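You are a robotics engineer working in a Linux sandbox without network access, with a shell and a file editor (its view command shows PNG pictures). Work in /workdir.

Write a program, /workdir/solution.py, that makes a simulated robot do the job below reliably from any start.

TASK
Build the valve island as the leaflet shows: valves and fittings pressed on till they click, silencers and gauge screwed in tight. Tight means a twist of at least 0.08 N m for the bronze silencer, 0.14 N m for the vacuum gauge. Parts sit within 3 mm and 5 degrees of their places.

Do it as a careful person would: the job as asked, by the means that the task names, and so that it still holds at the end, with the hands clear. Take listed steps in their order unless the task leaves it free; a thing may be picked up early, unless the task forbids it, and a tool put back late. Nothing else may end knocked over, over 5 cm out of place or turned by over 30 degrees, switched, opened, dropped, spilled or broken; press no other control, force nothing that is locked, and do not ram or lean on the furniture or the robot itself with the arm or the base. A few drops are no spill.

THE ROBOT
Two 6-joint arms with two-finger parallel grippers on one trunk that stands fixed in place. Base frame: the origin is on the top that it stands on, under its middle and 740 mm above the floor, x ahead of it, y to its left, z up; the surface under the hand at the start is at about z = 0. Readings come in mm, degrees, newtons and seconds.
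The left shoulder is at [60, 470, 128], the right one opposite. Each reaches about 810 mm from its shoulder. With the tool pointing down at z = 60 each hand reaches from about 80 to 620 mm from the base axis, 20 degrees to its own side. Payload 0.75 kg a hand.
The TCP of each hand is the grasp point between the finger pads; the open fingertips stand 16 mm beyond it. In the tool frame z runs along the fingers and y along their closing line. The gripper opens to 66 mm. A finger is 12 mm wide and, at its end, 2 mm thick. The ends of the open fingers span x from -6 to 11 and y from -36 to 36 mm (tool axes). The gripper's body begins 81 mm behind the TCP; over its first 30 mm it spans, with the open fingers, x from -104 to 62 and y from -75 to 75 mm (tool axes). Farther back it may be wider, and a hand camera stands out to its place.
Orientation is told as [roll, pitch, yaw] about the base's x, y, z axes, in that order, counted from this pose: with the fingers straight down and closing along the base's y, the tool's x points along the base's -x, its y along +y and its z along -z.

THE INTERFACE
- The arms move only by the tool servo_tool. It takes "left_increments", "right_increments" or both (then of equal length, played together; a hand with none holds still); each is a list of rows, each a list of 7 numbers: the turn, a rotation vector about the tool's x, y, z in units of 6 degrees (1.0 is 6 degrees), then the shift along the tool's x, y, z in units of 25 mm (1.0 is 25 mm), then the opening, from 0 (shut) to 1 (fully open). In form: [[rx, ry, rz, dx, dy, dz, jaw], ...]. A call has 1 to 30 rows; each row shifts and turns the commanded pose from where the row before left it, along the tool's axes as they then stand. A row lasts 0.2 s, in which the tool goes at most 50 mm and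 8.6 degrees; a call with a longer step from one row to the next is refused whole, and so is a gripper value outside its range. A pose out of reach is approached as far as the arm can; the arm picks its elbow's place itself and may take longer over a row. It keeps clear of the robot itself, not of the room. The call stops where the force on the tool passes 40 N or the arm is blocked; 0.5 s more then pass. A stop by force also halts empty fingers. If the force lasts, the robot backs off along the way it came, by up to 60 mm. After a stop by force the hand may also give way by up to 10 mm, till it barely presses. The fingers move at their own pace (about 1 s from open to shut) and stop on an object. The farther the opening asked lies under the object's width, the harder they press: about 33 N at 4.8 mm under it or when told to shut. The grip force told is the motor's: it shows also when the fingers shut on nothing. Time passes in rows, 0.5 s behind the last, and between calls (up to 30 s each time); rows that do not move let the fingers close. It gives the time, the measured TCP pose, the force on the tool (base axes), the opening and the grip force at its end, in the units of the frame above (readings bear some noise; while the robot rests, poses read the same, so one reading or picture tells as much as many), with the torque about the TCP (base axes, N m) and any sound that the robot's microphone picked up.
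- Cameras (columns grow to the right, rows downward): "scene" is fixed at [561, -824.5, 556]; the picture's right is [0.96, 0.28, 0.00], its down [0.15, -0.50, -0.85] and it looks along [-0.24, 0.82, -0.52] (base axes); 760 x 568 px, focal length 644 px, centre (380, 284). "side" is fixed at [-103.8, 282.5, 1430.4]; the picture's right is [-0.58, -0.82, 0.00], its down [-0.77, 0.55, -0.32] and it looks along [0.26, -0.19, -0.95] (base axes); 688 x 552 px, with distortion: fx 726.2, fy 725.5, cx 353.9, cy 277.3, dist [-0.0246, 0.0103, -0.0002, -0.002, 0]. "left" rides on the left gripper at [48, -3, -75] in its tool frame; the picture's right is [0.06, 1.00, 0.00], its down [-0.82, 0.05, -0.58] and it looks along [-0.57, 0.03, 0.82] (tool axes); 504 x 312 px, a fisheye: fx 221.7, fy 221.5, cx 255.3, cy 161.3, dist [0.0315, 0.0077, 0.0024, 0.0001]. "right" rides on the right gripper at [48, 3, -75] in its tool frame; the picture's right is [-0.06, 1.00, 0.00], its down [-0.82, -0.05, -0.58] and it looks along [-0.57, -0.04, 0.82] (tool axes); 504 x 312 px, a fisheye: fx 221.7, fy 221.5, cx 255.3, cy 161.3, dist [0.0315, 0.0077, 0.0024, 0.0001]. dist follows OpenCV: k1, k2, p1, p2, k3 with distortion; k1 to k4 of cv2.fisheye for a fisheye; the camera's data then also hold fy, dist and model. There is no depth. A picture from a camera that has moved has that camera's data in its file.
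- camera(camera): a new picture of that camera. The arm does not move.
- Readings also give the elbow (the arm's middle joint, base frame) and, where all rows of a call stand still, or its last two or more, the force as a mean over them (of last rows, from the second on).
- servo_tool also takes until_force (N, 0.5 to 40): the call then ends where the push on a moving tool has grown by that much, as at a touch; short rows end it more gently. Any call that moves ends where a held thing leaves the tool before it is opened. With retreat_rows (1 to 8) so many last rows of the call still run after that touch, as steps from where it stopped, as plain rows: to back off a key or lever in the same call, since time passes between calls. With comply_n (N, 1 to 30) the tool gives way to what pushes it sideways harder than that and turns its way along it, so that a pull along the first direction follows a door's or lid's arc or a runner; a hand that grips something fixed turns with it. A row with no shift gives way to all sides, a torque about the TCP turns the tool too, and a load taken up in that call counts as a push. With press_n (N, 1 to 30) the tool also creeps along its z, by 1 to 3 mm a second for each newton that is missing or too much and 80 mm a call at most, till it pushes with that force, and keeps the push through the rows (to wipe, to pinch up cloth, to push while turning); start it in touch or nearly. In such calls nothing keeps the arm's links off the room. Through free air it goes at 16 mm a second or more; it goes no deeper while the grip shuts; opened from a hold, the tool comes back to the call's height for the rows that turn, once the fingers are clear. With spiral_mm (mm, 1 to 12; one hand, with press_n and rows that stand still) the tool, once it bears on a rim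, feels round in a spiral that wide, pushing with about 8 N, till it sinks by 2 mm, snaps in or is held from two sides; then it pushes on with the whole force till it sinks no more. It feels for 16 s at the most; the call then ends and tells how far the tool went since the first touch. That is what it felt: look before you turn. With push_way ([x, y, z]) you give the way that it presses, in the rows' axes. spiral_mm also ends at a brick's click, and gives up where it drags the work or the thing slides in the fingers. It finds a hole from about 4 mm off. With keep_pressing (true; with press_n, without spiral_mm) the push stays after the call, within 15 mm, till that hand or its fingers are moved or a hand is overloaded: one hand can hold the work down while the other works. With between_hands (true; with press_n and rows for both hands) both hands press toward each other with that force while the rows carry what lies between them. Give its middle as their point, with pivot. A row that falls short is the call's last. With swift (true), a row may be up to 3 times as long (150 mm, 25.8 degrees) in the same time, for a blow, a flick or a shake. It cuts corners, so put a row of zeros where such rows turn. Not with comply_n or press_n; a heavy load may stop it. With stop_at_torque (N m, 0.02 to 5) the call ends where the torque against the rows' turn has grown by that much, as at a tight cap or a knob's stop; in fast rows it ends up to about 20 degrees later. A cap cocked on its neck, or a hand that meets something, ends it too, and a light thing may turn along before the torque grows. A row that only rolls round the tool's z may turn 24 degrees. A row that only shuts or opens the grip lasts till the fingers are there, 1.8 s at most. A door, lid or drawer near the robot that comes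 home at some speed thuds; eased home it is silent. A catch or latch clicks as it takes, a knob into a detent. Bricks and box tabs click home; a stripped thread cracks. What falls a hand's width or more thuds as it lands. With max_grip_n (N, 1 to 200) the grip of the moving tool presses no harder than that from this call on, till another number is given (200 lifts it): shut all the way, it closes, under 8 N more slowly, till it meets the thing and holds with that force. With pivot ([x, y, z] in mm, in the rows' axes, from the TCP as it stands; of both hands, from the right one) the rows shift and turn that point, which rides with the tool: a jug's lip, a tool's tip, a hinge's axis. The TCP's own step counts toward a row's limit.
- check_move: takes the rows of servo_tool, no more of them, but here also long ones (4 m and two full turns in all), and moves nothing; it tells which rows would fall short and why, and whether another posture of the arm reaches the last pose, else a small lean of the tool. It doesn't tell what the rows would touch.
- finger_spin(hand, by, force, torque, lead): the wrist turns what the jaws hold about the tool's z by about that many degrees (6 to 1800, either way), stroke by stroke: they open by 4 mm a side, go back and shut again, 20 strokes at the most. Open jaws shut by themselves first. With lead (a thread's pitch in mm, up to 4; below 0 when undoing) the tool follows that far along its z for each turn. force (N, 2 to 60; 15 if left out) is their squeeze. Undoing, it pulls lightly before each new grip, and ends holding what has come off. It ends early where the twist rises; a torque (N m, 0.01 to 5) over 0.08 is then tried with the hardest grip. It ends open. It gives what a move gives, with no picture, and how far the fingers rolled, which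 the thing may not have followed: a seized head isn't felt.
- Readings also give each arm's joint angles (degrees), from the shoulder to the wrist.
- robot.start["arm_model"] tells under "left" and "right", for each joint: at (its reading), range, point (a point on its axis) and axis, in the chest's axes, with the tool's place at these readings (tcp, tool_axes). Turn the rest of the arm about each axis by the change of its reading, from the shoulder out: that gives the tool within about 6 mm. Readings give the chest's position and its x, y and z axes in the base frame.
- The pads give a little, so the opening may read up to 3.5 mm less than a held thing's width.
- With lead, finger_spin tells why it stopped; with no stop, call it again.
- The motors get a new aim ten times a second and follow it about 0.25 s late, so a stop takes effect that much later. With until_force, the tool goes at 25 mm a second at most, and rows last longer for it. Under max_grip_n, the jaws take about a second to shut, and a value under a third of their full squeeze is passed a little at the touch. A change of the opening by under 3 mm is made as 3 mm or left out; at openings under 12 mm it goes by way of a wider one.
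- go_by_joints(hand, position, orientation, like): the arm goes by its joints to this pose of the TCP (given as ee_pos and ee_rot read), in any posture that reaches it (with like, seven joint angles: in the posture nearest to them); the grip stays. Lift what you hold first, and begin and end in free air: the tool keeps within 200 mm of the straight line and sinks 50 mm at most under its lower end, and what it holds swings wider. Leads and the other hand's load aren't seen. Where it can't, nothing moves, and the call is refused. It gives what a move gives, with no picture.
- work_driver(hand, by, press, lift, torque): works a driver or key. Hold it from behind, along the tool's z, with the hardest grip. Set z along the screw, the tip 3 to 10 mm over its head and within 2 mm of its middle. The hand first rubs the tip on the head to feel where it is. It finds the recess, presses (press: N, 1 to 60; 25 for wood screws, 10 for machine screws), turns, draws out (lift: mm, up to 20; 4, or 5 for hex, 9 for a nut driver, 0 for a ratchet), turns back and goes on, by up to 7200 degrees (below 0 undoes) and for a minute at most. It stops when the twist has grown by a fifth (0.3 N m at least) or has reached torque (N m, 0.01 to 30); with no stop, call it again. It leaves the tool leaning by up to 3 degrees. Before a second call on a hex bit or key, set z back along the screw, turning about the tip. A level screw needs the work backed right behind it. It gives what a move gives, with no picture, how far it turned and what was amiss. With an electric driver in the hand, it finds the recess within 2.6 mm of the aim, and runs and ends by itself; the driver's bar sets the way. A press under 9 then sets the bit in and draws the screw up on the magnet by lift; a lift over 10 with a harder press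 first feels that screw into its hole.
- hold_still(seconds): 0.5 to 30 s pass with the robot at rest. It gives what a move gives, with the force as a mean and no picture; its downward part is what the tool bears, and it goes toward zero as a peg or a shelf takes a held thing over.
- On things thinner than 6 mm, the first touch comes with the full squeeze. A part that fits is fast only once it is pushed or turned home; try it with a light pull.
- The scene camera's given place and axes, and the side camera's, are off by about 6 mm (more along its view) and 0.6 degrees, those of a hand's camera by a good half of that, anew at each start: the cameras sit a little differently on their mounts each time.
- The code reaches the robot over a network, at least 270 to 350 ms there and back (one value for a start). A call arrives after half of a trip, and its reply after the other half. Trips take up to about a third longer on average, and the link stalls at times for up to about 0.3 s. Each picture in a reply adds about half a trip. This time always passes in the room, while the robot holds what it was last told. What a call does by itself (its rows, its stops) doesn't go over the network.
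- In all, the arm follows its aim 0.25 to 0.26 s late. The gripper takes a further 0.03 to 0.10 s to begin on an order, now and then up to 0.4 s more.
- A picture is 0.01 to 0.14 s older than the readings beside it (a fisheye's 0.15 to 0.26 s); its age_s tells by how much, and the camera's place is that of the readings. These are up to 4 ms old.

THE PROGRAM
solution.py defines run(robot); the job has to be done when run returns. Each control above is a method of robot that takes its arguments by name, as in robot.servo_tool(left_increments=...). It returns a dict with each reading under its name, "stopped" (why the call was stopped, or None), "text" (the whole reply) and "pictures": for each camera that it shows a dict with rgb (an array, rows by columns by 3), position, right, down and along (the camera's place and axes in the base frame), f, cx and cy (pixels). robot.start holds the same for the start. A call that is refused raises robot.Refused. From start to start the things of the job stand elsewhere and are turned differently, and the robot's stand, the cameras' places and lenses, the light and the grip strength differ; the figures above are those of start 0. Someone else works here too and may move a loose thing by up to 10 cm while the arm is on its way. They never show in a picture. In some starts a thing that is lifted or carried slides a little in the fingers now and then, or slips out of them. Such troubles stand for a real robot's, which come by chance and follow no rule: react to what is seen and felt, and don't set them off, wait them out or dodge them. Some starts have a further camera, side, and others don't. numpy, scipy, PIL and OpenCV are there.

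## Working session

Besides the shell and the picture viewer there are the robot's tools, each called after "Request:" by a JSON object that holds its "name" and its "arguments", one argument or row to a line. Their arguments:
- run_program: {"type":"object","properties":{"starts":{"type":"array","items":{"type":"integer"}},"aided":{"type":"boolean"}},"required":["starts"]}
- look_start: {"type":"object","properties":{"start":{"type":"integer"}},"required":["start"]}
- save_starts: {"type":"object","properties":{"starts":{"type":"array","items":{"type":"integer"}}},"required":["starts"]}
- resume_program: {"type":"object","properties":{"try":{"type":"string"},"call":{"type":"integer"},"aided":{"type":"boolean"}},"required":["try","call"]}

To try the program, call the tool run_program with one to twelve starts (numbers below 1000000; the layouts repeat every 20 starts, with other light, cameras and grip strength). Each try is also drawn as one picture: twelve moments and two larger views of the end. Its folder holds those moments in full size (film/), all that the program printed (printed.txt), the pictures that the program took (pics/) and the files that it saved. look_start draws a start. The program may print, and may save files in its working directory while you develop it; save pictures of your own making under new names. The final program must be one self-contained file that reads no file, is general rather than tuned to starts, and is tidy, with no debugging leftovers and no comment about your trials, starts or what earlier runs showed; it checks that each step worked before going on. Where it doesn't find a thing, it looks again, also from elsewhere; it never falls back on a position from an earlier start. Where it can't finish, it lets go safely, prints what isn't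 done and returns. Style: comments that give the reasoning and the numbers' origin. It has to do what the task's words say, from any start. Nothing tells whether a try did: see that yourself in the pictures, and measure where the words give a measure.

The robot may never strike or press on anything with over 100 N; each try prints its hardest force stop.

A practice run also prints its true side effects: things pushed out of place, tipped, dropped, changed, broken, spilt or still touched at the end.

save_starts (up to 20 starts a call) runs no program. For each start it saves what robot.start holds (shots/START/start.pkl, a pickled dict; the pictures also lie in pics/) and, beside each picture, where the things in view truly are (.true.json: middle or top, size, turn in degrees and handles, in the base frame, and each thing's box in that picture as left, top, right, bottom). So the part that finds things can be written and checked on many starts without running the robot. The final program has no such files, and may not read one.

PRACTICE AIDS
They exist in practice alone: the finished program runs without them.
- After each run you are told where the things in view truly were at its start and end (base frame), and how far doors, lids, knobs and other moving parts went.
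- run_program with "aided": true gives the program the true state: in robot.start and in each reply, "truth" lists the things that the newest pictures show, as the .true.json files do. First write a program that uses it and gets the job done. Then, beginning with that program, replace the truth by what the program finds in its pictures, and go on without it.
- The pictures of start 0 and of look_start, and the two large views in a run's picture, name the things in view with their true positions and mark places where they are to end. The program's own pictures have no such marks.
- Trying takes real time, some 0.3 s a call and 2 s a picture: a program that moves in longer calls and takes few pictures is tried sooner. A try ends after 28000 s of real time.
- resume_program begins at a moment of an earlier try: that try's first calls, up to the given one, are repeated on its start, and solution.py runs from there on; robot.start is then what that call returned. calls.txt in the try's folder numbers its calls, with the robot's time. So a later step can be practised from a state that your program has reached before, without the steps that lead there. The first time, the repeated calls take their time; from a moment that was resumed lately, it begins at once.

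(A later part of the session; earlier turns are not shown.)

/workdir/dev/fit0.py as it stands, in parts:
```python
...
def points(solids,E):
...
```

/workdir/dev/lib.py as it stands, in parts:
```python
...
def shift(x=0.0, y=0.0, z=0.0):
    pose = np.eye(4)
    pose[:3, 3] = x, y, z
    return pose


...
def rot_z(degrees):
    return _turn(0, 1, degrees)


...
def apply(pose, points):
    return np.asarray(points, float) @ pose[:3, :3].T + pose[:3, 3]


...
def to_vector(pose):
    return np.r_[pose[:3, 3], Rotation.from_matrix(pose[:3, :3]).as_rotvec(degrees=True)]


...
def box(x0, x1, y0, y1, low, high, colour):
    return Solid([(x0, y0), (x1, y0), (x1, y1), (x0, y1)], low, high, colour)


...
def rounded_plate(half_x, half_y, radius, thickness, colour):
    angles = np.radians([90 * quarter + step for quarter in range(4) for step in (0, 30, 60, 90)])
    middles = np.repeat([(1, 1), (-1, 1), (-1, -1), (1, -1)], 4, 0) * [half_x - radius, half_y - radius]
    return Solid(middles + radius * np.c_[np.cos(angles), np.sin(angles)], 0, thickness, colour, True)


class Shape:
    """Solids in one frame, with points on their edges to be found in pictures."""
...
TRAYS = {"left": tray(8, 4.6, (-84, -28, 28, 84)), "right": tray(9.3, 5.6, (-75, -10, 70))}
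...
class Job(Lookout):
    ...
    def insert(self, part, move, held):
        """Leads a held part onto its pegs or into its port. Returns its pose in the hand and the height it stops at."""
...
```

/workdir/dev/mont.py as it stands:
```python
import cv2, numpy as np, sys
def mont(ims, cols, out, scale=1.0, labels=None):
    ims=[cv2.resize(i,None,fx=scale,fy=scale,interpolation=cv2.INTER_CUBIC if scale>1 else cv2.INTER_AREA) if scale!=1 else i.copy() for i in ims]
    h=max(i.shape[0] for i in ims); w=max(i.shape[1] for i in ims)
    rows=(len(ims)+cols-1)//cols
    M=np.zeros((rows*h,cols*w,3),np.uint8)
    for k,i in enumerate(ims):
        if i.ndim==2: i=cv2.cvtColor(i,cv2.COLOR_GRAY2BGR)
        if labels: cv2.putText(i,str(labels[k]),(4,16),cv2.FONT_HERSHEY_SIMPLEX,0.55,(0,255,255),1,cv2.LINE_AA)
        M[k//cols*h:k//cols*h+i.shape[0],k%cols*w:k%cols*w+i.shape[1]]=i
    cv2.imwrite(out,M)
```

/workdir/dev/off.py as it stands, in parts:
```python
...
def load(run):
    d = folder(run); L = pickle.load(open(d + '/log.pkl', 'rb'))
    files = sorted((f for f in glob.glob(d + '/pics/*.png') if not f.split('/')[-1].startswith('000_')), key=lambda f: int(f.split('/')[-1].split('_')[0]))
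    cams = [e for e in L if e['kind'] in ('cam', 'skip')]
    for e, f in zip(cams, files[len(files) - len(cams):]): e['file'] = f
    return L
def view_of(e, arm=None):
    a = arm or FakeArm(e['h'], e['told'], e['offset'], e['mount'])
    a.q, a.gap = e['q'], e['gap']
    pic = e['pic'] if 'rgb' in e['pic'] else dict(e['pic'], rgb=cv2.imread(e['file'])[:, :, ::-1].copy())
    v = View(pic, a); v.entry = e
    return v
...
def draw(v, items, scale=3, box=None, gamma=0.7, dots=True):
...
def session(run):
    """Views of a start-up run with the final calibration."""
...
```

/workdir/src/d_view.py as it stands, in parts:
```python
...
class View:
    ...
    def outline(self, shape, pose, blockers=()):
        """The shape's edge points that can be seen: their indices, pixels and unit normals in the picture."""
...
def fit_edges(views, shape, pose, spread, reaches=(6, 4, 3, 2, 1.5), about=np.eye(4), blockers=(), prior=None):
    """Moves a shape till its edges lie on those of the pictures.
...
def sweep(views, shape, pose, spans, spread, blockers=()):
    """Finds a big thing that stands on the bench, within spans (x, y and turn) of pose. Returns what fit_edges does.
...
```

View /workdir/start0/pics/000_scene.png

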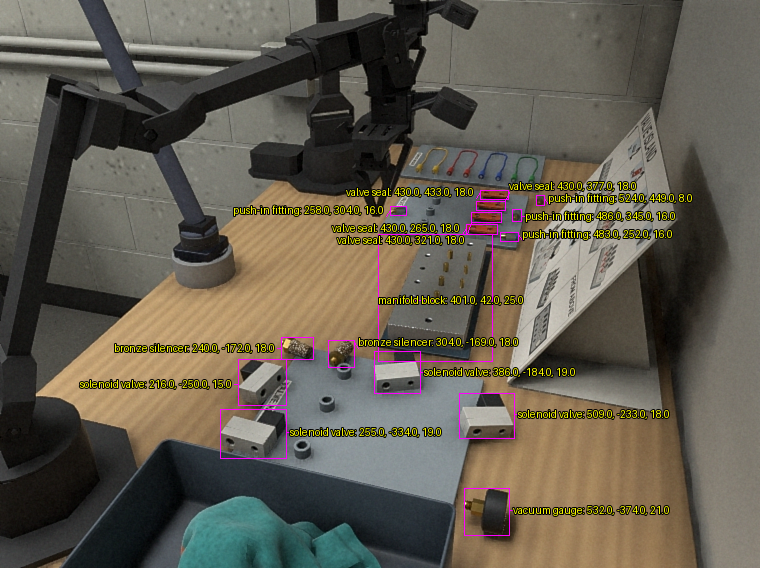

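```bash
cd /workdir; cat tmp/o2.py; ls runs; ls shots | head -30; df -h . | tail -1; python3 - <<'E'
import sys; sys.path.insert(0,'dev')
from off import *
V,block,arms,truth=session('013_start0')
print(len(V), to_vector(block))
for t in truth: print({k:v for k,v in t.items() if k!='box'})
E
```

```text
import sys; sys.path.insert(0,'dev')
from off import *
def mosaic(V,P,n,power=6):
    acc=np.zeros(P.shape[:2]+(3,)); W=np.zeros(P.shape[:2])+1e-60
    for v in V:
        d=P-v.camera[:3,3]; r=np.linalg.norm(d,axis=2); px=v.project(P); w=(np.clip(-d@n/r,0,1)/r*100)**power*v.is_free(px)*(d@v.camera[:3,2]>0)
        acc+=w[...,None]*sample(v.image,px); W+=w
    return bright(acc/W[...,None],0.8)
if __name__=='__main__':
  ims=[]
  for run in sys.argv[1:]:
    V,block,arms,truth=session(run); s=2.0
    X,Y=np.meshgrid(np.arange(820,-100,-s),np.arange(950,-950,-s),indexing='ij')
    im=mosaic(V,np.dstack([X,Y,0*X]),UP,10)
    for x in range(0,820,100): cv2.putText(im,str(x),(2,int((820-x)/s)),0,.4,(0,255,0))
    for y in range(-900,950,100):
        cv2.putText(im,str(y),(int((950-y)/s)-10,12),0,.4,(0,255,0))
        for x in range(0,820,100): cv2.circle(im,(int((950-y)/s),int((820-x)/s)),1,(0,255,0),-1)
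    cv2.putText(im,run,(400,450),0,.6,(0,255,255)); ims.append(im)
  mont(ims,2,'tmp/a.png')
002_start0
003_start0
003_start4
004_start0
004_start4
005_start0
006_start0
007_start0
007_start12
007_start4
007_start9
008_start0
009_start0
010_start0
011_start0
012_start0
013_start0
013_start15
014_start21
014_start22
014_start23
014_start24
014_start25
014_start26
014_start27
014_start28
014_start29
014_start30
015_start27
015_start31
015_start32
015_start33
015_start34
015_start36
015_start37
015_start38
015_start39
0
1
10
11
12
13
14
15
16
17
18
19
2
3
4
5
6
7
8
9
/dev/vda        252G  2.9G   79G   4% /
66 [406.29  40.63   0.     0.     0.   -87.85]
{'name': 'manifold block', 'centre': [401.0, 42.0, 25.0], 'size': [320.0, 130.0, 50.0], 'yaw': -88.0, 'tilt': 0, 'foot_top_z': [0.0, 50.0]}
{'name': 'valve seal', 'centre': [430.0, 433.0, 18.0], 'size': [24.0, 56.0, 4.0], 'yaw': -90.0, 'tilt': 0, 'foot_top_z': [16.0, 20.0]}
{'name': 'valve seal', 'centre': [430.0, 377.0, 18.0], 'size': [24.0, 56.0, 4.0], 'yaw': -90.0, 'tilt': 0, 'foot_top_z': [16.0, 20.0]}
{'name': 'valve seal', 'centre': [430.0, 321.0, 18.0], 'size': [24.0, 56.0, 4.0], 'yaw': -90.0, 'tilt': 0, 'foot_top_z': [16.0, 20.0]}
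{'name': 'valve seal', 'centre': [430.0, 265.0, 18.0], 'size': [24.0, 56.0, 4.0], 'yaw': -90.0, 'tilt': 0, 'foot_top_z': [16.0, 20.0]}
{'name': 'solenoid valve', 'centre': [386.0, -184.0, 19.0], 'size': [22.0, 56.0, 54.0], 'yaw': 108.0, 'tilt': 90, 'foot_top_z': [8.0, 30.0]}
{'name': 'push-in fitting', 'centre': [524.0, 449.0, 8.0], 'size': [16.0, 16.0, 31.0], 'yaw': -91.0, 'tilt': 90, 'foot_top_z': [0.0, 16.0]}
{'name': 'solenoid valve', 'centre': [509.0, -233.0, 18.0], 'size': [22.0, 56.0, 54.0], 'yaw': 0.0, 'tilt': 85, 'foot_top_z': [0.0, 35.0]}
{'name': 'push-in fitting', 'centre': [483.0, 252.0, 16.0], 'size': [16.0, 16.0, 31.0], 'yaw': 174.0, 'tilt': 90, 'foot_top_z': [8.0, 24.0]}
{'name': 'solenoid valve', 'centre': [255.0, -334.0, 19.0], 'size': [22.0, 56.0, 54.0], 'yaw': 99.0, 'tilt': 90, 'foot_top_z': [8.0, 30.0]}
{'name': 'push-in fitting', 'centre': [486.0, 345.0, 16.0], 'size': [16.0, 16.0, 31.0], 'yaw': -112.0, 'tilt': 90, 'foot_top_z': [8.0, 24.0]}
{'name': 'solenoid valve', 'centre': [216.0, -250.0, 15.0], 'size': [22.0, 56.0, 54.0], 'yaw': 180.0, 'tilt': 99, 'foot_top_z': [-1.0, 31.0]}
{'name': 'push-in fitting', 'centre': [258.0, 304.0, 16.0], 'size': [16.0, 16.0, 31.0], 'yaw': -142.0, 'tilt': 90, 'foot_top_z': [8.0, 24.0]}
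{'name': 'bronze silencer', 'centre': [240.0, -172.0, 18.0], 'size': [23.0, 20.0, 46.0], 'yaw': 76.0, 'tilt': 91, 'foot_top_z': [5.0, 31.0]}
{'name': 'bronze silencer', 'centre': [304.0, -169.0, 18.0], 'size': [23.0, 20.0, 46.0], 'yaw': 170.0, 'tilt': 91, 'foot_top_z': [7.0, 29.0]}
{'name': 'vacuum gauge', 'centre': [532.0, -374.0, 21.0], 'size': [42.0, 42.0, 42.0], 'yaw': 90.0, 'tilt': 90, 'foot_top_z': [-4.0, 45.0]}
```

```bash
cd /workdir; python3 tmp/o2.py 014_start21 014_start22 015_start33 015_start37; cat > tmp/alltruth.py <<'E'
import json,glob,numpy as np
for s in range(20):
    T={}
    for f in glob.glob(f'shots/{s}/pics/*.true.json')+glob.glob(f'shots/{s}/*.true.json'):
        j=json.load(open(f)); j=j if isinstance(j,list) else j.get('things',j)
        for t in j: T[t['name'],tuple(t.get('centre') or t.get('middle') or t.get('top'))]=t
    m=[t for t in T.values() if t['name']=='manifold block'][0]
    print(s,'B',m['centre'][:2],m['yaw'],' '.join('%s(%d,%d,%d,t%d)'%(t['name'].split()[-1][:3],t['centre'][0],t['centre'][1]-m['centre'][1],t['centre'][2],t['tilt']) for t in sorted(T.values(),key=lambda t:t['name']) if t['name'] not in('manifold block','valve seal')))
E
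python3 tmp/alltruth.py
```

```text
0 B [401.0, 42.0] -88.0 sil(240,-214,18,t91) sil(304,-211,18,t91) fit(524,407,8,t90) fit(483,210,16,t90) fit(486,303,16,t90) fit(258,262,16,t90) val(386,-226,19,t90) val(509,-275,18,t85) val(255,-376,19,t90) val(216,-292,15,t99) gau(532,-416,21,t90)
1 B [417.0, 74.0] -91.0 sil(289,-288,18,t91) sil(214,-258,10,t91) fit(239,245,16,t90) fit(275,348,16,t90) fit(278,414,16,t90) fit(354,259,16,t90) val(487,-312,19,t90) val(532,-422,14,t97) val(240,-420,19,t76) val(492,-241,19,t90) gau(417,-396,29,t0)
2 B [359.0, -10.0] -79.0 sil(226,-423,10,t91) sil(331,-445,10,t92) fit(542,339,8,t90) fit(225,154,8,t90) fit(289,459,8,t90) fit(347,401,16,t90) val(392,-229,19,t90) val(244,-306,19,t90) val(363,-355,19,t90) val(537,-331,11,t90) gau(274,-358,29,t0)
3 B [367.0, -7.0] -84.0 sil(376,-424,18,t91) sil(425,-225,18,t91) fit(338,208,16,t90) fit(248,178,10,t102) fit(296,454,8,t90) fit(237,450,8,t90) val(218,-351,17,t103) val(430,-344,19,t90) val(515,-320,15,t95) val(214,-256,17,t95) gau(520,-415,21,t0)
4 B [403.0, -11.0] -90.0 sil(231,-346,18,t91) sil(235,-293,18,t91) fit(478,385,16,t90) fit(228,142,8,t90) fit(226,214,16,t90) fit(473,239,16,t90) val(486,-405,17,t85) val(249,-237,19,t90) val(396,-400,19,t90) val(379,-231,19,t90) gau(314,-361,29,t0)
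5 B [390.0, -12.0] -90.0 sil(226,-252,18,t91) sil(215,-411,10,t91) fit(420,453,8,t90) fit(454,169,8,t90) fit(482,70,8,t90) fit(518,275,8,t90) val(213,-308,18,t88) val(488,-270,16,t102) val(521,-350,14,t96) val(375,-263,19,t90) gau(499,-413,21,t0)
6 B [401.0, -15.0] -91.0 sil(237,-268,18,t91) sil(346,-451,10,t91) fit(508,414,8,t90) fit(477,288,16,t90) fit(221,369,8,t90) fit(477,196,14,t122) val(346,-351,19,t90) val(450,-290,19,t90) val(595,-344,11,t90) val(202,-320,15,t100) gau(324,-203,29,t0)
7 B [390.0, 88.0] -90.0 sil(470,-190,18,t91) sil(418,-230,18,t91) fit(261,248,16,t90) fit(318,196,16,t90) fit(430,446,9,t69) fit(541,237,8,t90) val(239,-278,19,t83) val(455,-323,19,t90) val(615,-285,11,t90) val(292,-209,19,t90) gau(280,-413,29,t0)
8 B [390.0, 48.0] -95.0 sil(422,-344,18,t91) sil(409,-399,18,t91) fit(370,395,16,t90) fit(251,196,16,t90) fit(269,333,16,t90) fit(327,401,16,t90) val(349,-213,19,t90) val(466,-432,19,t90) val(251,-239,19,t90) val(250,-356,19,t90) gau(231,-436,21,t0)
9 B [368.0, 100.0] -89.0 sil(492,-306,16,t107) sil(504,-439,10,t91) fit(403,441,8,t90) fit(232,222,10,t102) fit(276,310,16,t90) fit(484,56,8,t90) val(412,-215,19,t90) val(414,-294,35,t0) val(203,-340,16,t85) val(427,-436,19,t90) gau(283,-237,29,t0)
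10 B [376.0, 35.0] -81.0 sil(511,-402,10,t91) sil(331,-220,18,t91) fit(261,234,16,t90) fit(354,452,8,t90) fit(346,386,16,t90) fit(249,392,16,t90) val(250,-285,19,t90) val(485,-319,19,t90) val(222,-368,16,t102) val(524,-352,16,t90) gau(342,-417,29,t0)
11 B [404.0, -3.0] -85.0 sil(443,-356,18,t91) sil(260,-310,18,t91) fit(457,452,8,t90) fit(282,398,16,t90) fit(531,246,8,t90) fit(495,239,16,t90) val(455,-254,19,t90) val(236,-246,19,t90) val(501,-403,17,t84) val(314,-414,19,t90) gau(515,-282,21,t0)
12 B [395.0, -56.0] -83.0 sil(482,-253,18,t91) sil(224,-429,10,t91) fit(486,403,10,t103) fit(245,237,16,t90) fit(247,299,16,t90) fit(468,211,16,t90) val(373,-416,19,t90) val(377,-252,19,t90) val(459,-427,19,t79) val(224,-295,18,t80) gau(221,-224,19,t36)
13 B [410.0, -23.0] -89.0 sil(373,-431,14,t71) sil(535,-368,10,t91) fit(352,244,16,t90) fit(430,200,10,t103) fit(476,395,16,t90) fit(194,307,8,t90) val(498,-262,19,t90) val(370,-266,19,t90) val(278,-217,19,t90) val(270,-289,19,t90) gau(224,-378,21,t0)
14 B [358.0, 32.0] -82.0 sil(310,-269,18,t91) sil(483,-453,10,t91) fit(273,353,16,t90) fit(466,346,16,t90) fit(342,267,16,t90) fit(362,232,16,t90) val(372,-222,19,t90) val(637,-366,11,t90) val(523,-266,16,t87) val(231,-279,18,t82) gau(381,-384,29,t0)
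15 B [412.0, -75.0] -88.0 sil(263,-277,18,t91) sil(355,-217,18,t91) fit(351,456,10,t60) fit(376,407,16,t90) fit(244,316,16,t90) fit(539,327,8,t90) val(466,-251,19,t90) val(239,-394,19,t79) val(287,-221,19,t90) val(495,-315,19,t90) gau(372,-404,29,t0)
16 B [399.0, -49.0] -91.0 sil(285,-452,10,t91) sil(387,-403,18,t91) fit(265,244,16,t90) fit(277,117,8,t90) fit(231,187,16,t90) fit(259,329,16,t90) val(228,-301,19,t90) val(540,-305,11,t90) val(419,-315,19,t90) val(347,-260,19,t90) gau(482,-401,21,t0)
17 B [368.0, 95.0] -95.0 sil(399,-192,16,t64) sil(265,-253,18,t91) fit(465,234,16,t90) fit(496,359,10,t103) fit(320,254,16,t90) fit(505,251,8,t90) val(507,-326,18,t102) val(439,-422,19,t90) val(408,-294,19,t90) val(335,-353,19,t90) gau(262,-430,29,t0)
18 B [396.0, -55.0] -89.0 sil(489,-388,18,t91) sil(376,-399,18,t91) fit(376,241,16,t90) fit(253,234,16,t90) fit(329,360,16,t90) fit(277,307,16,t90) val(458,-249,19,t90) val(265,-308,19,t90) val(411,-320,19,t90) val(547,-308,11,t90) gau(267,-213,29,t0)
19 B [363.0, 44.0] -85.0 sil(284,-218,18,t91) sil(511,-284,14,t70) fit(484,157,8,t90) fit(210,375,9,t69) fit(250,283,16,t90) fit(176,247,8,t90) val(234,-266,18,t75) val(508,-412,18,t95) val(285,-347,19,t90) val(416,-429,19,t90) gau(310,-430,29,t0)
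```

View /workdir/tmp/a.png

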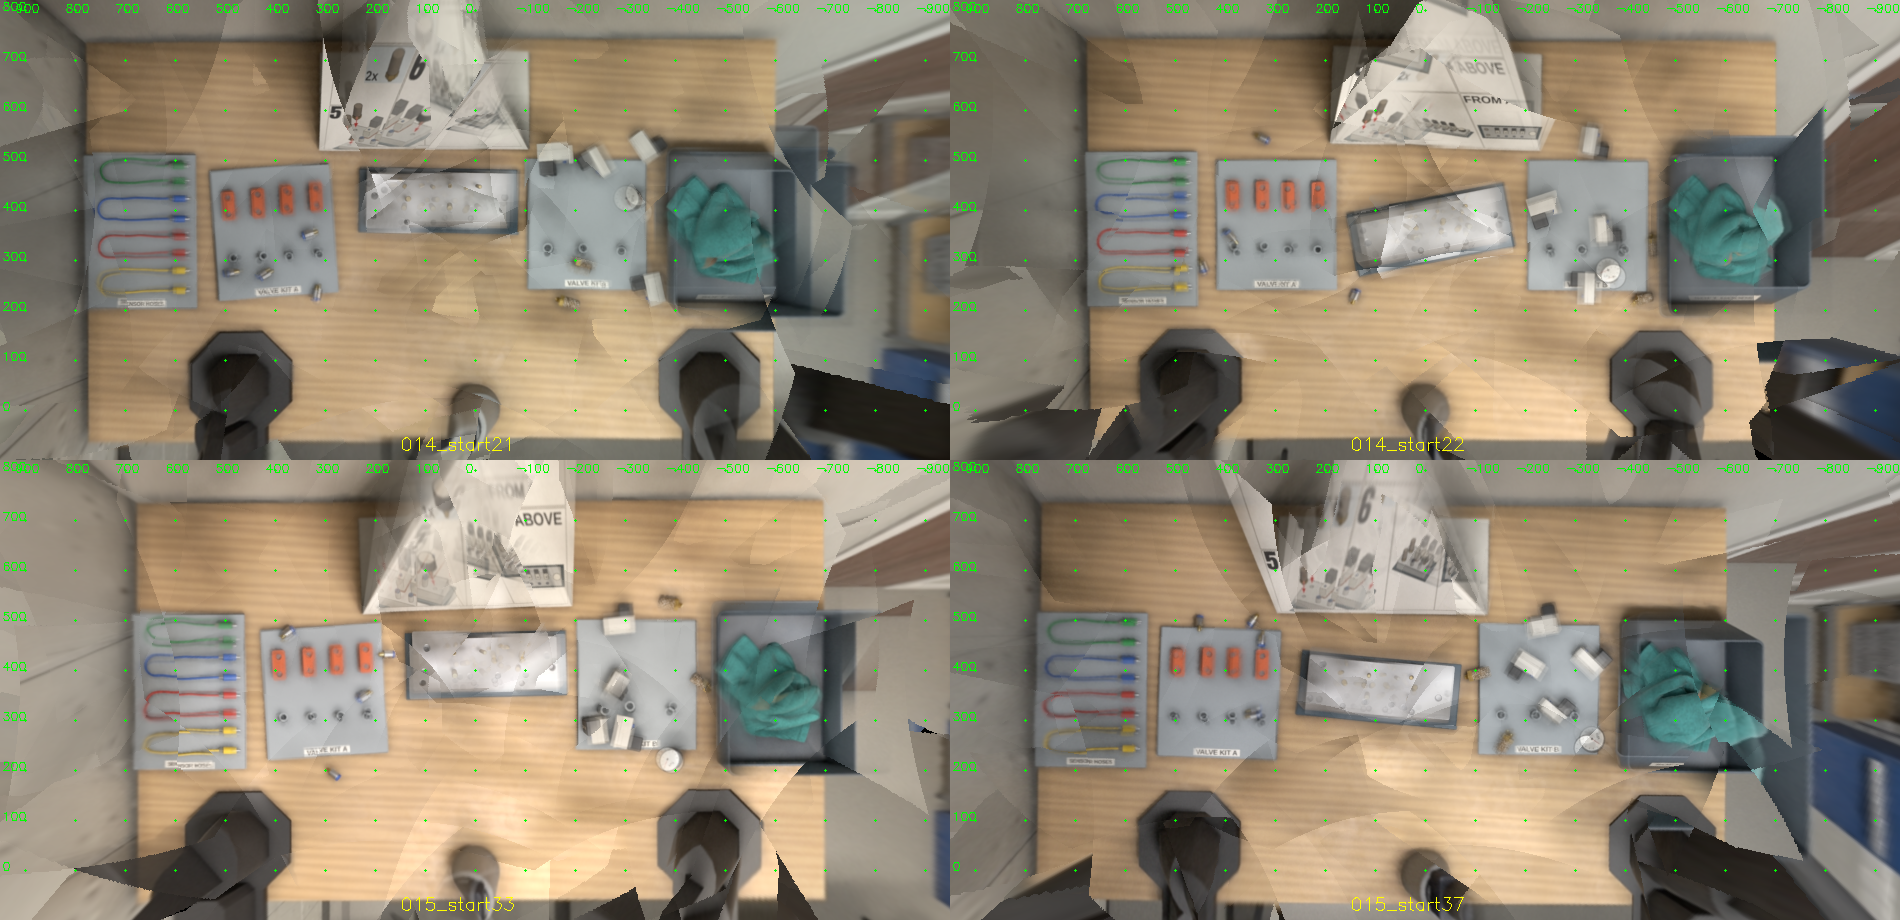

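```bash
cd /workdir; cat > tmp/t1.py <<'E'
import sys; sys.path.insert(0,'dev')
from off import *
V,block,arms,truth=session('014_start22'); y0=block[1,3]
def tote(a,b,h,t=4):
    return Shape([box(-a,a,-b,-b+t,0,h,'tote'),box(-a,a,b-t,b,0,h,'tote'),box(-a,-a+t,-b,b,0,h,'tote'),box(a-t,a,-b,b,0,h,'tote')],4.0)
T=tote(100,150,110); g=shift(365,y0-575)@rot_z(-90)
best=sorted(V,key=lambda v:-len(v.outline(T,g)[0]))[:8]
pose,share,_=sweep(best,T,g,(40,40,8),(8,8,1,.3,.3,3)); print(to_vector(pose),share)
ims=[draw(v,[(T,pose)],scale=1.8) for v in best[:4]]
H=Shape([box(-110,110,-152,152,0,8,'tray')],4.0); g=shift(360,y0+575)@rot_z(-90)
best=sorted(V,key=lambda v:-len(v.outline(H,g)[0]))[:8]
pose,share,_=sweep(best,H,g,(40,40,8),(8,8,1,.3,.3,3)); print(to_vector(pose),share)
ims+=[draw(v,[(H,pose)],scale=1.8) for v in best[:2]]
mont(ims,2,'tmp/a.png')
E
python3 tmp/t1.py
```

```text
[ 363.27 -585.72   -2.69    0.66   -0.22  -90.73] 0.3231119215488434
[362.01 566.31   0.54  -0.38  -0.57 -89.76] 0.6814943552017212
```

View /workdir/tmp/a.png

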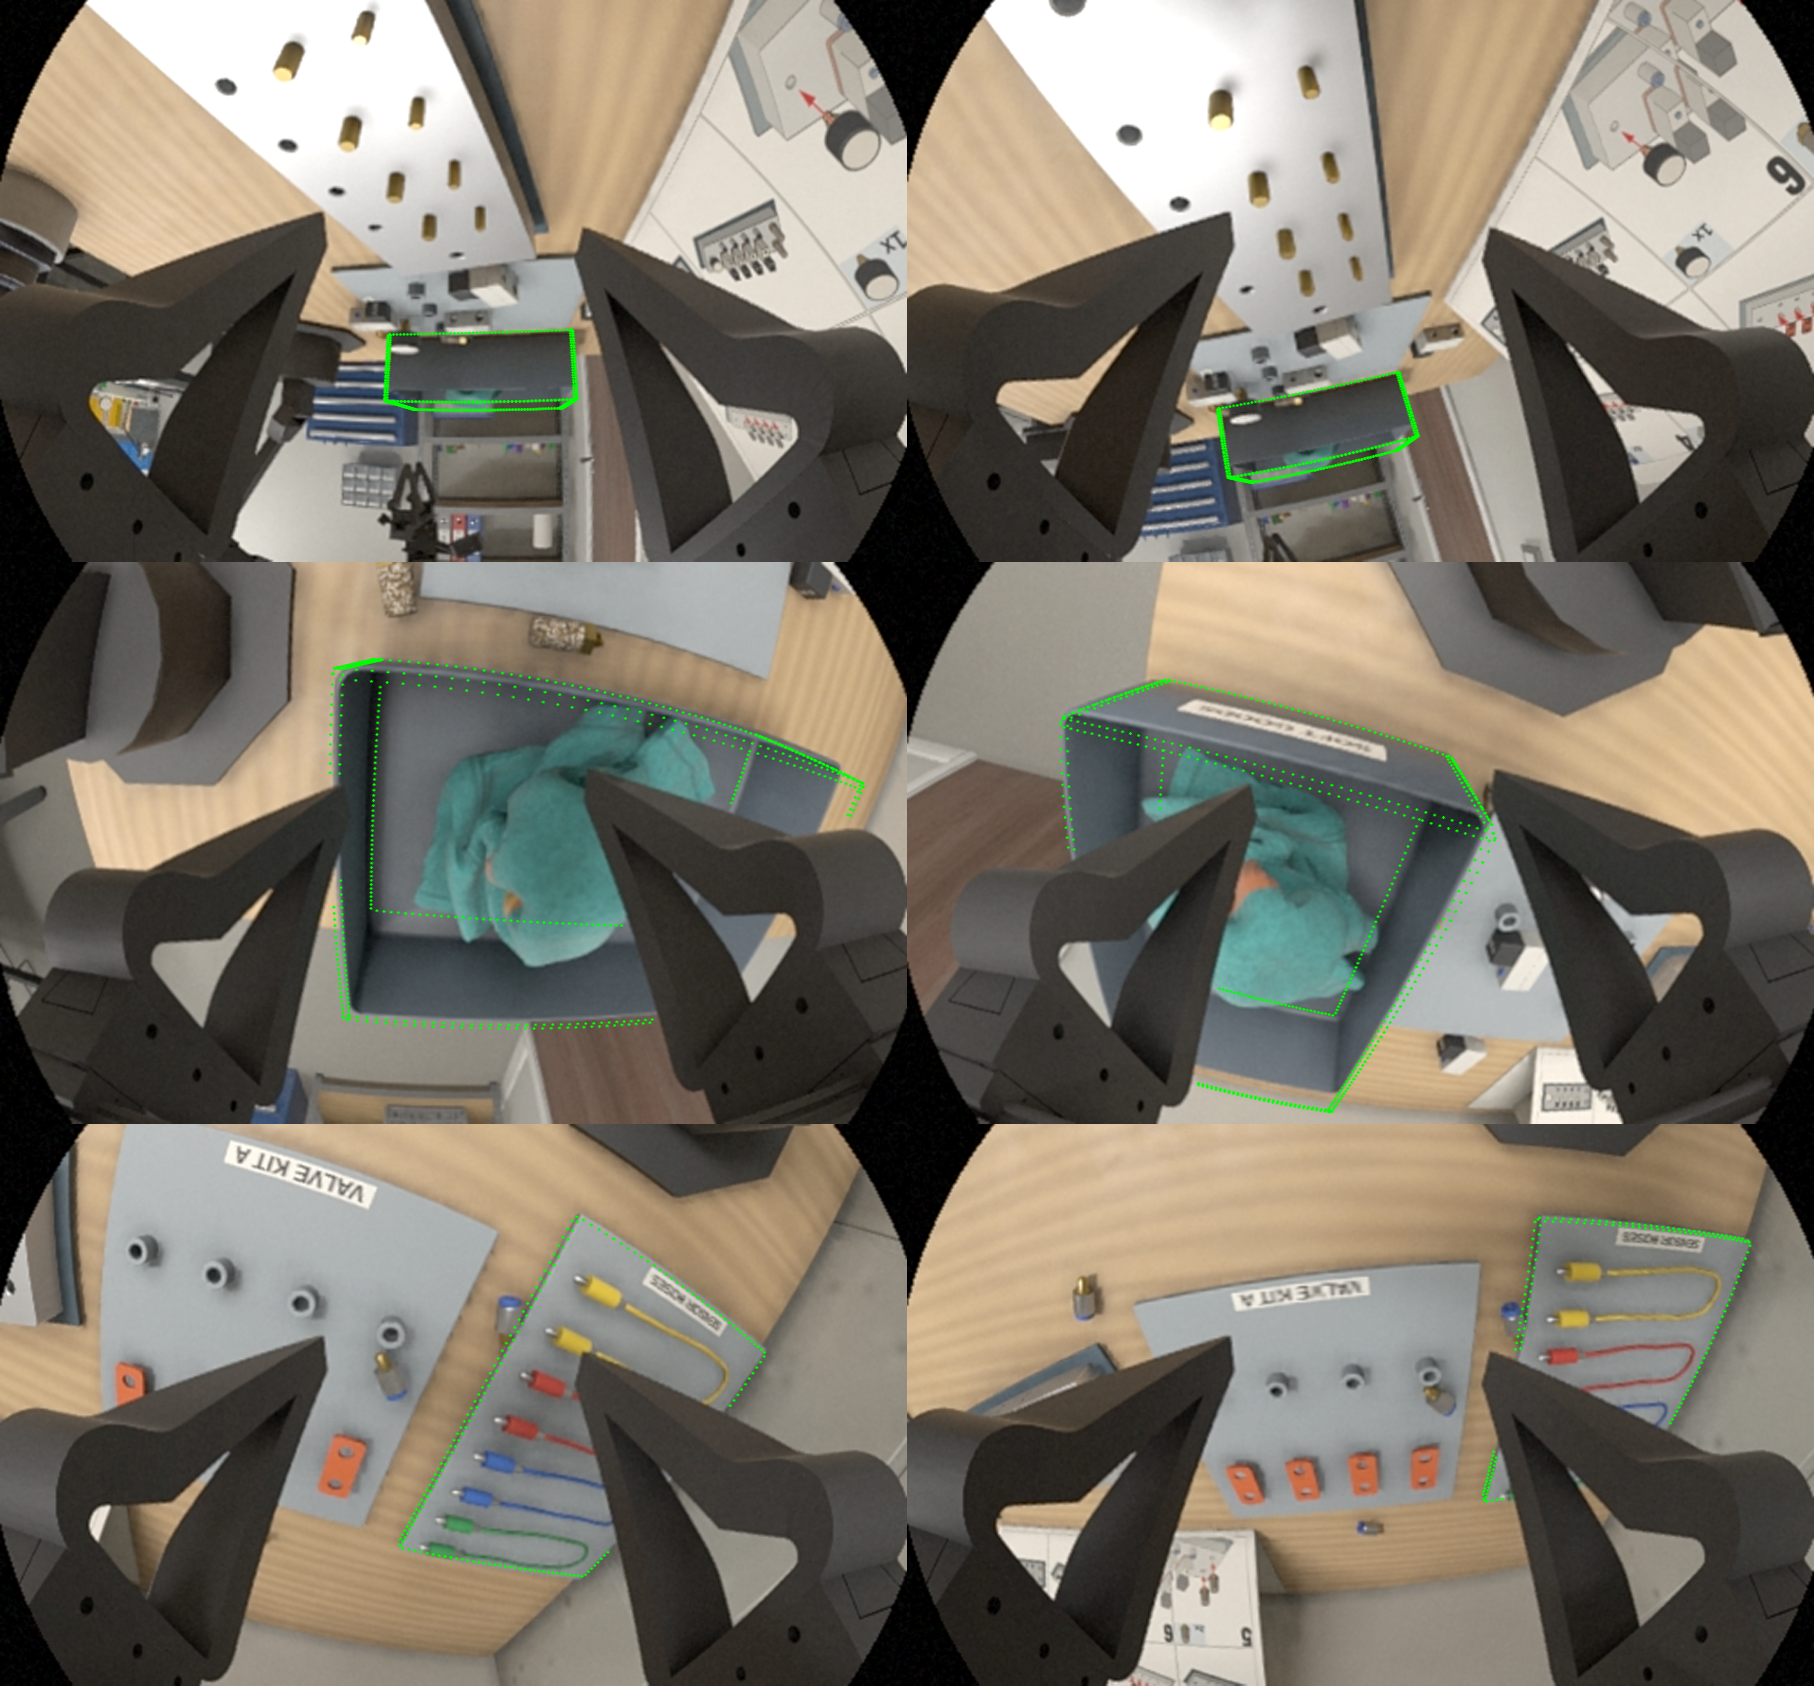

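```bash
cd /workdir; cat > tmp/t2.py <<'E'
import sys; sys.path.insert(0,'dev')
from off import *
def nearest_views(V,shape,g,n=8):
    def worth(v):
        sh=v.outline(shape,g)[0]
        return (1/np.linalg.norm(apply(g,shape.points[sh])-v.camera[:3,3],axis=1)**2).sum()
    return sorted(V,key=lambda v:-worth(v))[:n]
for run in ('014_start22','015_start33','015_start37'):
    V,block,arms,truth=session(run); y0=block[1,3]
    def tote(a,b,h): return Shape([rounded_plate(a,b,8,h,'tote')],4.0)
    d=np.array([100,150,92.]); g=shift(365,y0-575)@rot_z(-90)
    best=nearest_views(V,tote(*d),g,10)
    pose,share,_=sweep(best,tote(*d),g,(40,40,8),(8,8,.2,.05,.05,3))
    for step in (4,2,1):
      for it in range(2):
        for k in range(3):
            for s in (-1,1):
                e=d.copy(); e[k]+=s*step
                p,sh,_=fit_edges(best,tote(*e),pose,(8,8,.2,.05,.05,3),(5,3,2,1.5))
                if sh>share: d,pose,share=e,p,sh
    print('tote',d,to_vector(pose)-[0,y0,0,0,0,0],share)
    def hose(a,b,h): return Shape([box(-a,a,-b,b,0,h,'tray')],4.0)
    d=np.array([110,152,8.]); g=shift(360,y0+575)@rot_z(-90)
    best=nearest_views(V,hose(*d),g,10)
    pose,share,_=sweep(best,hose(*d),g,(40,40,8),(8,8,.2,.05,.05,3))
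    for step in (2,1):
      for it in range(2):
        for k in range(3):
            for s in (-1,1):
                e=d.copy(); e[k]+=s*step
                p,sh,_=fit_edges(best,hose(*e),pose,(8,8,.2,.05,.05,3),(5,3,2,1.5))
                if sh>share: d,pose,share=e,p,sh
    print('hose',d,to_vector(pose)-[0,y0,0,0,0,0],share)
E
python3 tmp/t2.py
```

```text
tote [104. 149.  92.] [ 361.5  -578.59   -0.96   -0.17   -0.06  -89.91] 0.710641622543335
hose [108. 154.   7.] [362.63 575.2    2.22  -0.12  -0.33 -89.77] 0.8578312397003174
tote [106. 150.  88.] [ 364.02 -568.9     0.87    0.13   -0.14  -89.63] 0.7489162683486938
hose [108. 155.   7.] [358.31 589.49  -1.07  -0.04   0.   -89.68] 0.853029191493988
tote [105. 149.  88.] [ 352.4  -585.53    0.57    0.02   -0.11  -90.35] 0.8250478506088257
hose [107. 154.   7.] [360.83 570.92  -0.94  -0.08   0.19 -90.65] 0.8696610927581787
```

```bash
cd /workdir; cat > tmp/t3.py <<'E'
import sys; sys.path.insert(0,'dev')
from off import *
from scipy.ndimage import maximum_filter
TOTE=Shape([rounded_plate(105,149.5,8,90,'tote')],4.0); HOSE=Shape([box(-108,108,-154.5,154.5,0,7,'tray')],4.0)
def nearest_views(V,shape,g,n=8):
    def worth(v):
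        sh=v.outline(shape,g)[0]
        return (1/np.linalg.norm(apply(g,shape.points[sh])-v.camera[:3,3],axis=1)**2).sum()
    return sorted(V,key=lambda v:-worth(v))[:n]
out={}
RUNS='013_start0 013_start15 014_start21 014_start22 014_start23 014_start24 014_start25 014_start26 014_start28 014_start29 014_start30 015_start27 015_start31 015_start32 015_start33 015_start34 015_start36 015_start37 015_start38 015_start39'.split()
if __name__=='__main__':
  for run in RUNS:
    V,block,arms,truth=session(run); y0=block[1,3]; t0=time.time(); s=run; out[run]={}
    for name,shape,dy in (('L',TRAYS['left'],310),('R',TRAYS['right'],-317),('tote',TOTE,-578),('hose',HOSE,578)):
        g=shift(360,y0+dy)@rot_z(-90)
        pose,share,_=sweep(nearest_views(V,shape,g),shape,g,(60,60,10),(8,8,1,.3,.3,3))
        v=to_vector(pose); s+=' | %s %.2f %3d %4d %4.1f %4.1f %4.1f %5.1f'%(name,share,v[0],v[1]-y0,v[2],*np.degrees(pose[2,:2]),v[5]); out[run][name]=pose
    print(s,round(time.time()-t0,1),flush=True)
  pickle.dump(out,open('tmp/furn.pkl','wb'))
E
python3 tmp/t3.py
```

```text
013_start0 | L 0.69 377  307 -1.2  0.0  0.1 -90.4 | R 0.72 374 -316 -0.7  0.0 -0.2 -90.1 | tote 0.70 367 -581 -1.1 -0.9  0.0 -89.9 | hose 0.81 371  574 -0.4 -0.1  0.0 -90.3 10.1
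013_start15 | L 0.78 364  322  0.0  0.0 -0.0 -89.7 | R 0.70 366 -298 -0.1 -0.0  0.0 -89.7 | tote 0.68 359 -565  0.9  0.8 -0.0 -90.0 | hose 0.86 354  591 -0.1 -0.0 -0.0 -89.5 9.6
014_start21 | L 0.65 358  328 -0.3 -0.1 -0.2 -86.3 | R 0.66 371 -297  0.9  0.1  0.2 -90.1 | tote 0.77 363 -562  1.6  0.6  0.3 -90.1 | hose 0.72 358  592  2.8  0.3 -0.1 -89.7 6.8
014_start22 | L 0.80 370  308  1.4 -0.3  0.2 -89.9 | R 0.75 369 -313  0.8  0.1 -0.1 -90.0 | tote 0.71 361 -578  0.4 -0.3 -0.3 -89.8 | hose 0.85 362  575  2.2  0.4  0.4 -89.8 7.0
014_start23 | L 0.75 370  306  0.3  0.0  0.4 -90.3 | R 0.76 356 -336 -1.3  0.0 -0.4 -88.9 | tote 0.75 361 -584 -2.3 -0.3 -0.6 -90.0 | hose 0.84 364  573  0.4  0.3  0.5 -90.2 7.1
014_start24 | L 0.79 357  315 -0.2 -0.1  0.0 -95.3 | R 0.66 338 -317 -1.0 -0.2 -0.5 -89.7 | tote 0.78 359 -579 -1.9  0.5 -0.1 -89.9 | hose 0.92 360  577  0.4  0.2  0.2 -90.0 7.0
014_start25 | L 0.79 369  310 -0.8  0.1 -0.2 -90.0 | R 0.75 347 -315 -0.4  0.2 -0.1 -85.1 | tote 0.74 361 -576  0.7  0.3  0.1 -90.0 | hose 0.85 360  577 -0.2  0.5 -0.0 -89.9 10.3
014_start26 | L 0.82 368  324  0.6 -0.2  0.2 -91.8 | R 0.67 349 -308 -0.2 -0.1 -0.1 -94.3 | tote 0.63 358 -574  0.4  0.2 -0.7 -90.0 | hose 0.89 366  581  1.9  0.1  0.3 -90.2 9.7
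014_start28 | L 0.74 370  301 -0.6  0.1 -0.3 -90.2 | R 0.57 369 -321 -0.6  0.2  0.0 -90.1 | tote 0.76 362 -586  0.9  0.2  0.4 -90.4 | hose 0.80 363  567 -1.8  0.6 -0.3 -90.3 6.8
014_start29 | L 0.72 364  298  0.4 -0.2  0.1 -89.7 | R 0.70 352 -322 -1.4 -0.1 -0.3 -89.7 | tote 0.75 363 -590 -2.2  0.4  0.1 -89.2 | hose 0.83 354  566  1.2 -0.1  0.4 -89.6 6.9
014_start30 | L 0.80 375  313 -0.7  0.0 -0.2 -90.8 | R 0.69 359 -318  0.2  0.1 -0.1 -89.4 | tote 0.70 355 -574 -1.2  0.3  0.1 -90.6 | hose 0.86 371  581  0.0  0.0  0.1 -90.8 7.6
015_start27 | L 0.60 351  309 -1.3  0.2 -0.4 -90.0 | R 0.79 372 -312 -0.7 -0.1 -0.3 -89.1 | tote 0.74 369 -579 -0.8  0.6 -0.1 -89.2 | hose 0.68 348  576 -1.9  0.5 -0.4 -89.0 7.1
015_start31 | L 0.60 366  302 -0.8  0.0 -0.0 -90.0 | R 0.55 361 -330 -2.0  0.1 -0.1 -91.9 | tote 0.78 366 -587 -3.3 -0.1 -0.1 -89.4 | hose 0.63 357  569 -0.1  0.9  0.2 -89.9 7.4
015_start32 | L 0.76 354  309 -1.4  0.1 -0.0 -87.9 | R 0.59 362 -312  0.5 -0.2  0.0 -85.5 | tote 0.55 365 -583 -1.7  0.2 -0.1 -90.1 | hose 0.85 365  572 -0.4 -0.2  0.1 -90.2 6.8
015_start33 | L 0.73 358  322 -1.1  0.1 -0.2 -86.8 | R 0.67 371 -300 -0.5  0.1 -0.0 -89.8 | tote 0.69 364 -568 -0.1 -0.0  0.2 -89.7 | hose 0.88 358  589 -0.2  0.1  0.1 -89.7 8.3
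015_start34 | L 0.87 356  328 -1.0  0.1 -0.1 -85.5 | R 0.85 372 -306 -0.3 -0.1 -0.2 -90.0 | tote 0.86 365 -572 -0.5  0.0  0.1 -90.0 | hose 0.91 363  584 -0.9  0.3  0.1 -90.1 7.0
015_start36 | L 0.74 355  302 -0.7  0.0  0.0 -90.1 | R 0.74 350 -319  0.0 -0.2  0.1 -100.8 | tote 0.74 370 -592 -0.7  0.7  0.5 -89.3 | hose 0.82 362  565 -0.6  0.2  0.2 -89.8 7.0
015_start37 | L 0.72 354  319 -0.7  0.2 -0.2 -92.0 | R 0.71 361 -319 -0.3 -0.1  0.1 -90.3 | tote 0.74 352 -586 -0.3  0.7  0.1 -90.2 | hose 0.84 360  571 -1.4  0.0 -0.2 -90.7 7.6
015_start38 | L 0.60 368  303  0.9  0.0  0.5 -89.6 | R 0.79 370 -318 -0.1 -0.0 -0.4 -89.8 | tote 0.79 363 -584 -0.9  0.4  0.1 -90.0 | hose 0.70 358  570  1.8  0.2  0.4 -89.6 10.5
015_start39 | L 0.63 346  311 -0.6 -0.2 -0.0 -87.8 | R 0.63 366 -317 -0.5 -0.0 -0.2 -89.5 | tote 0.64 361 -582 -0.9  0.1  0.2 -89.5 | hose 0.68 349  571  0.8  0.3  0.1 -89.5 8.2
```

```bash
cd /workdir; python3 - <<'E'
import sys; sys.path.insert(0,'dev')
from off import *
L=load('008_start0'); C=[e for e in L if e['kind']=='cam' and e['h']=='left']
F=pickle.load(open('tmp/furn.pkl','rb'))['013_start0']['L']
T=Shape([box(x-8,x+8,60-20,60+20,8,16,'tray') for x in (-84,-28,28,84)],2.0)
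ims=[]
for e in C[:16]:
    v=view_of(e); 
    if len(v.outline(T,F)[0])>100: ims.append(draw(v,[(T,F)],scale=1.2,dots=False))
print(len(C),len(ims)); mont(ims[:9],3,'tmp/a.png')
E
```

```text
23 14
```

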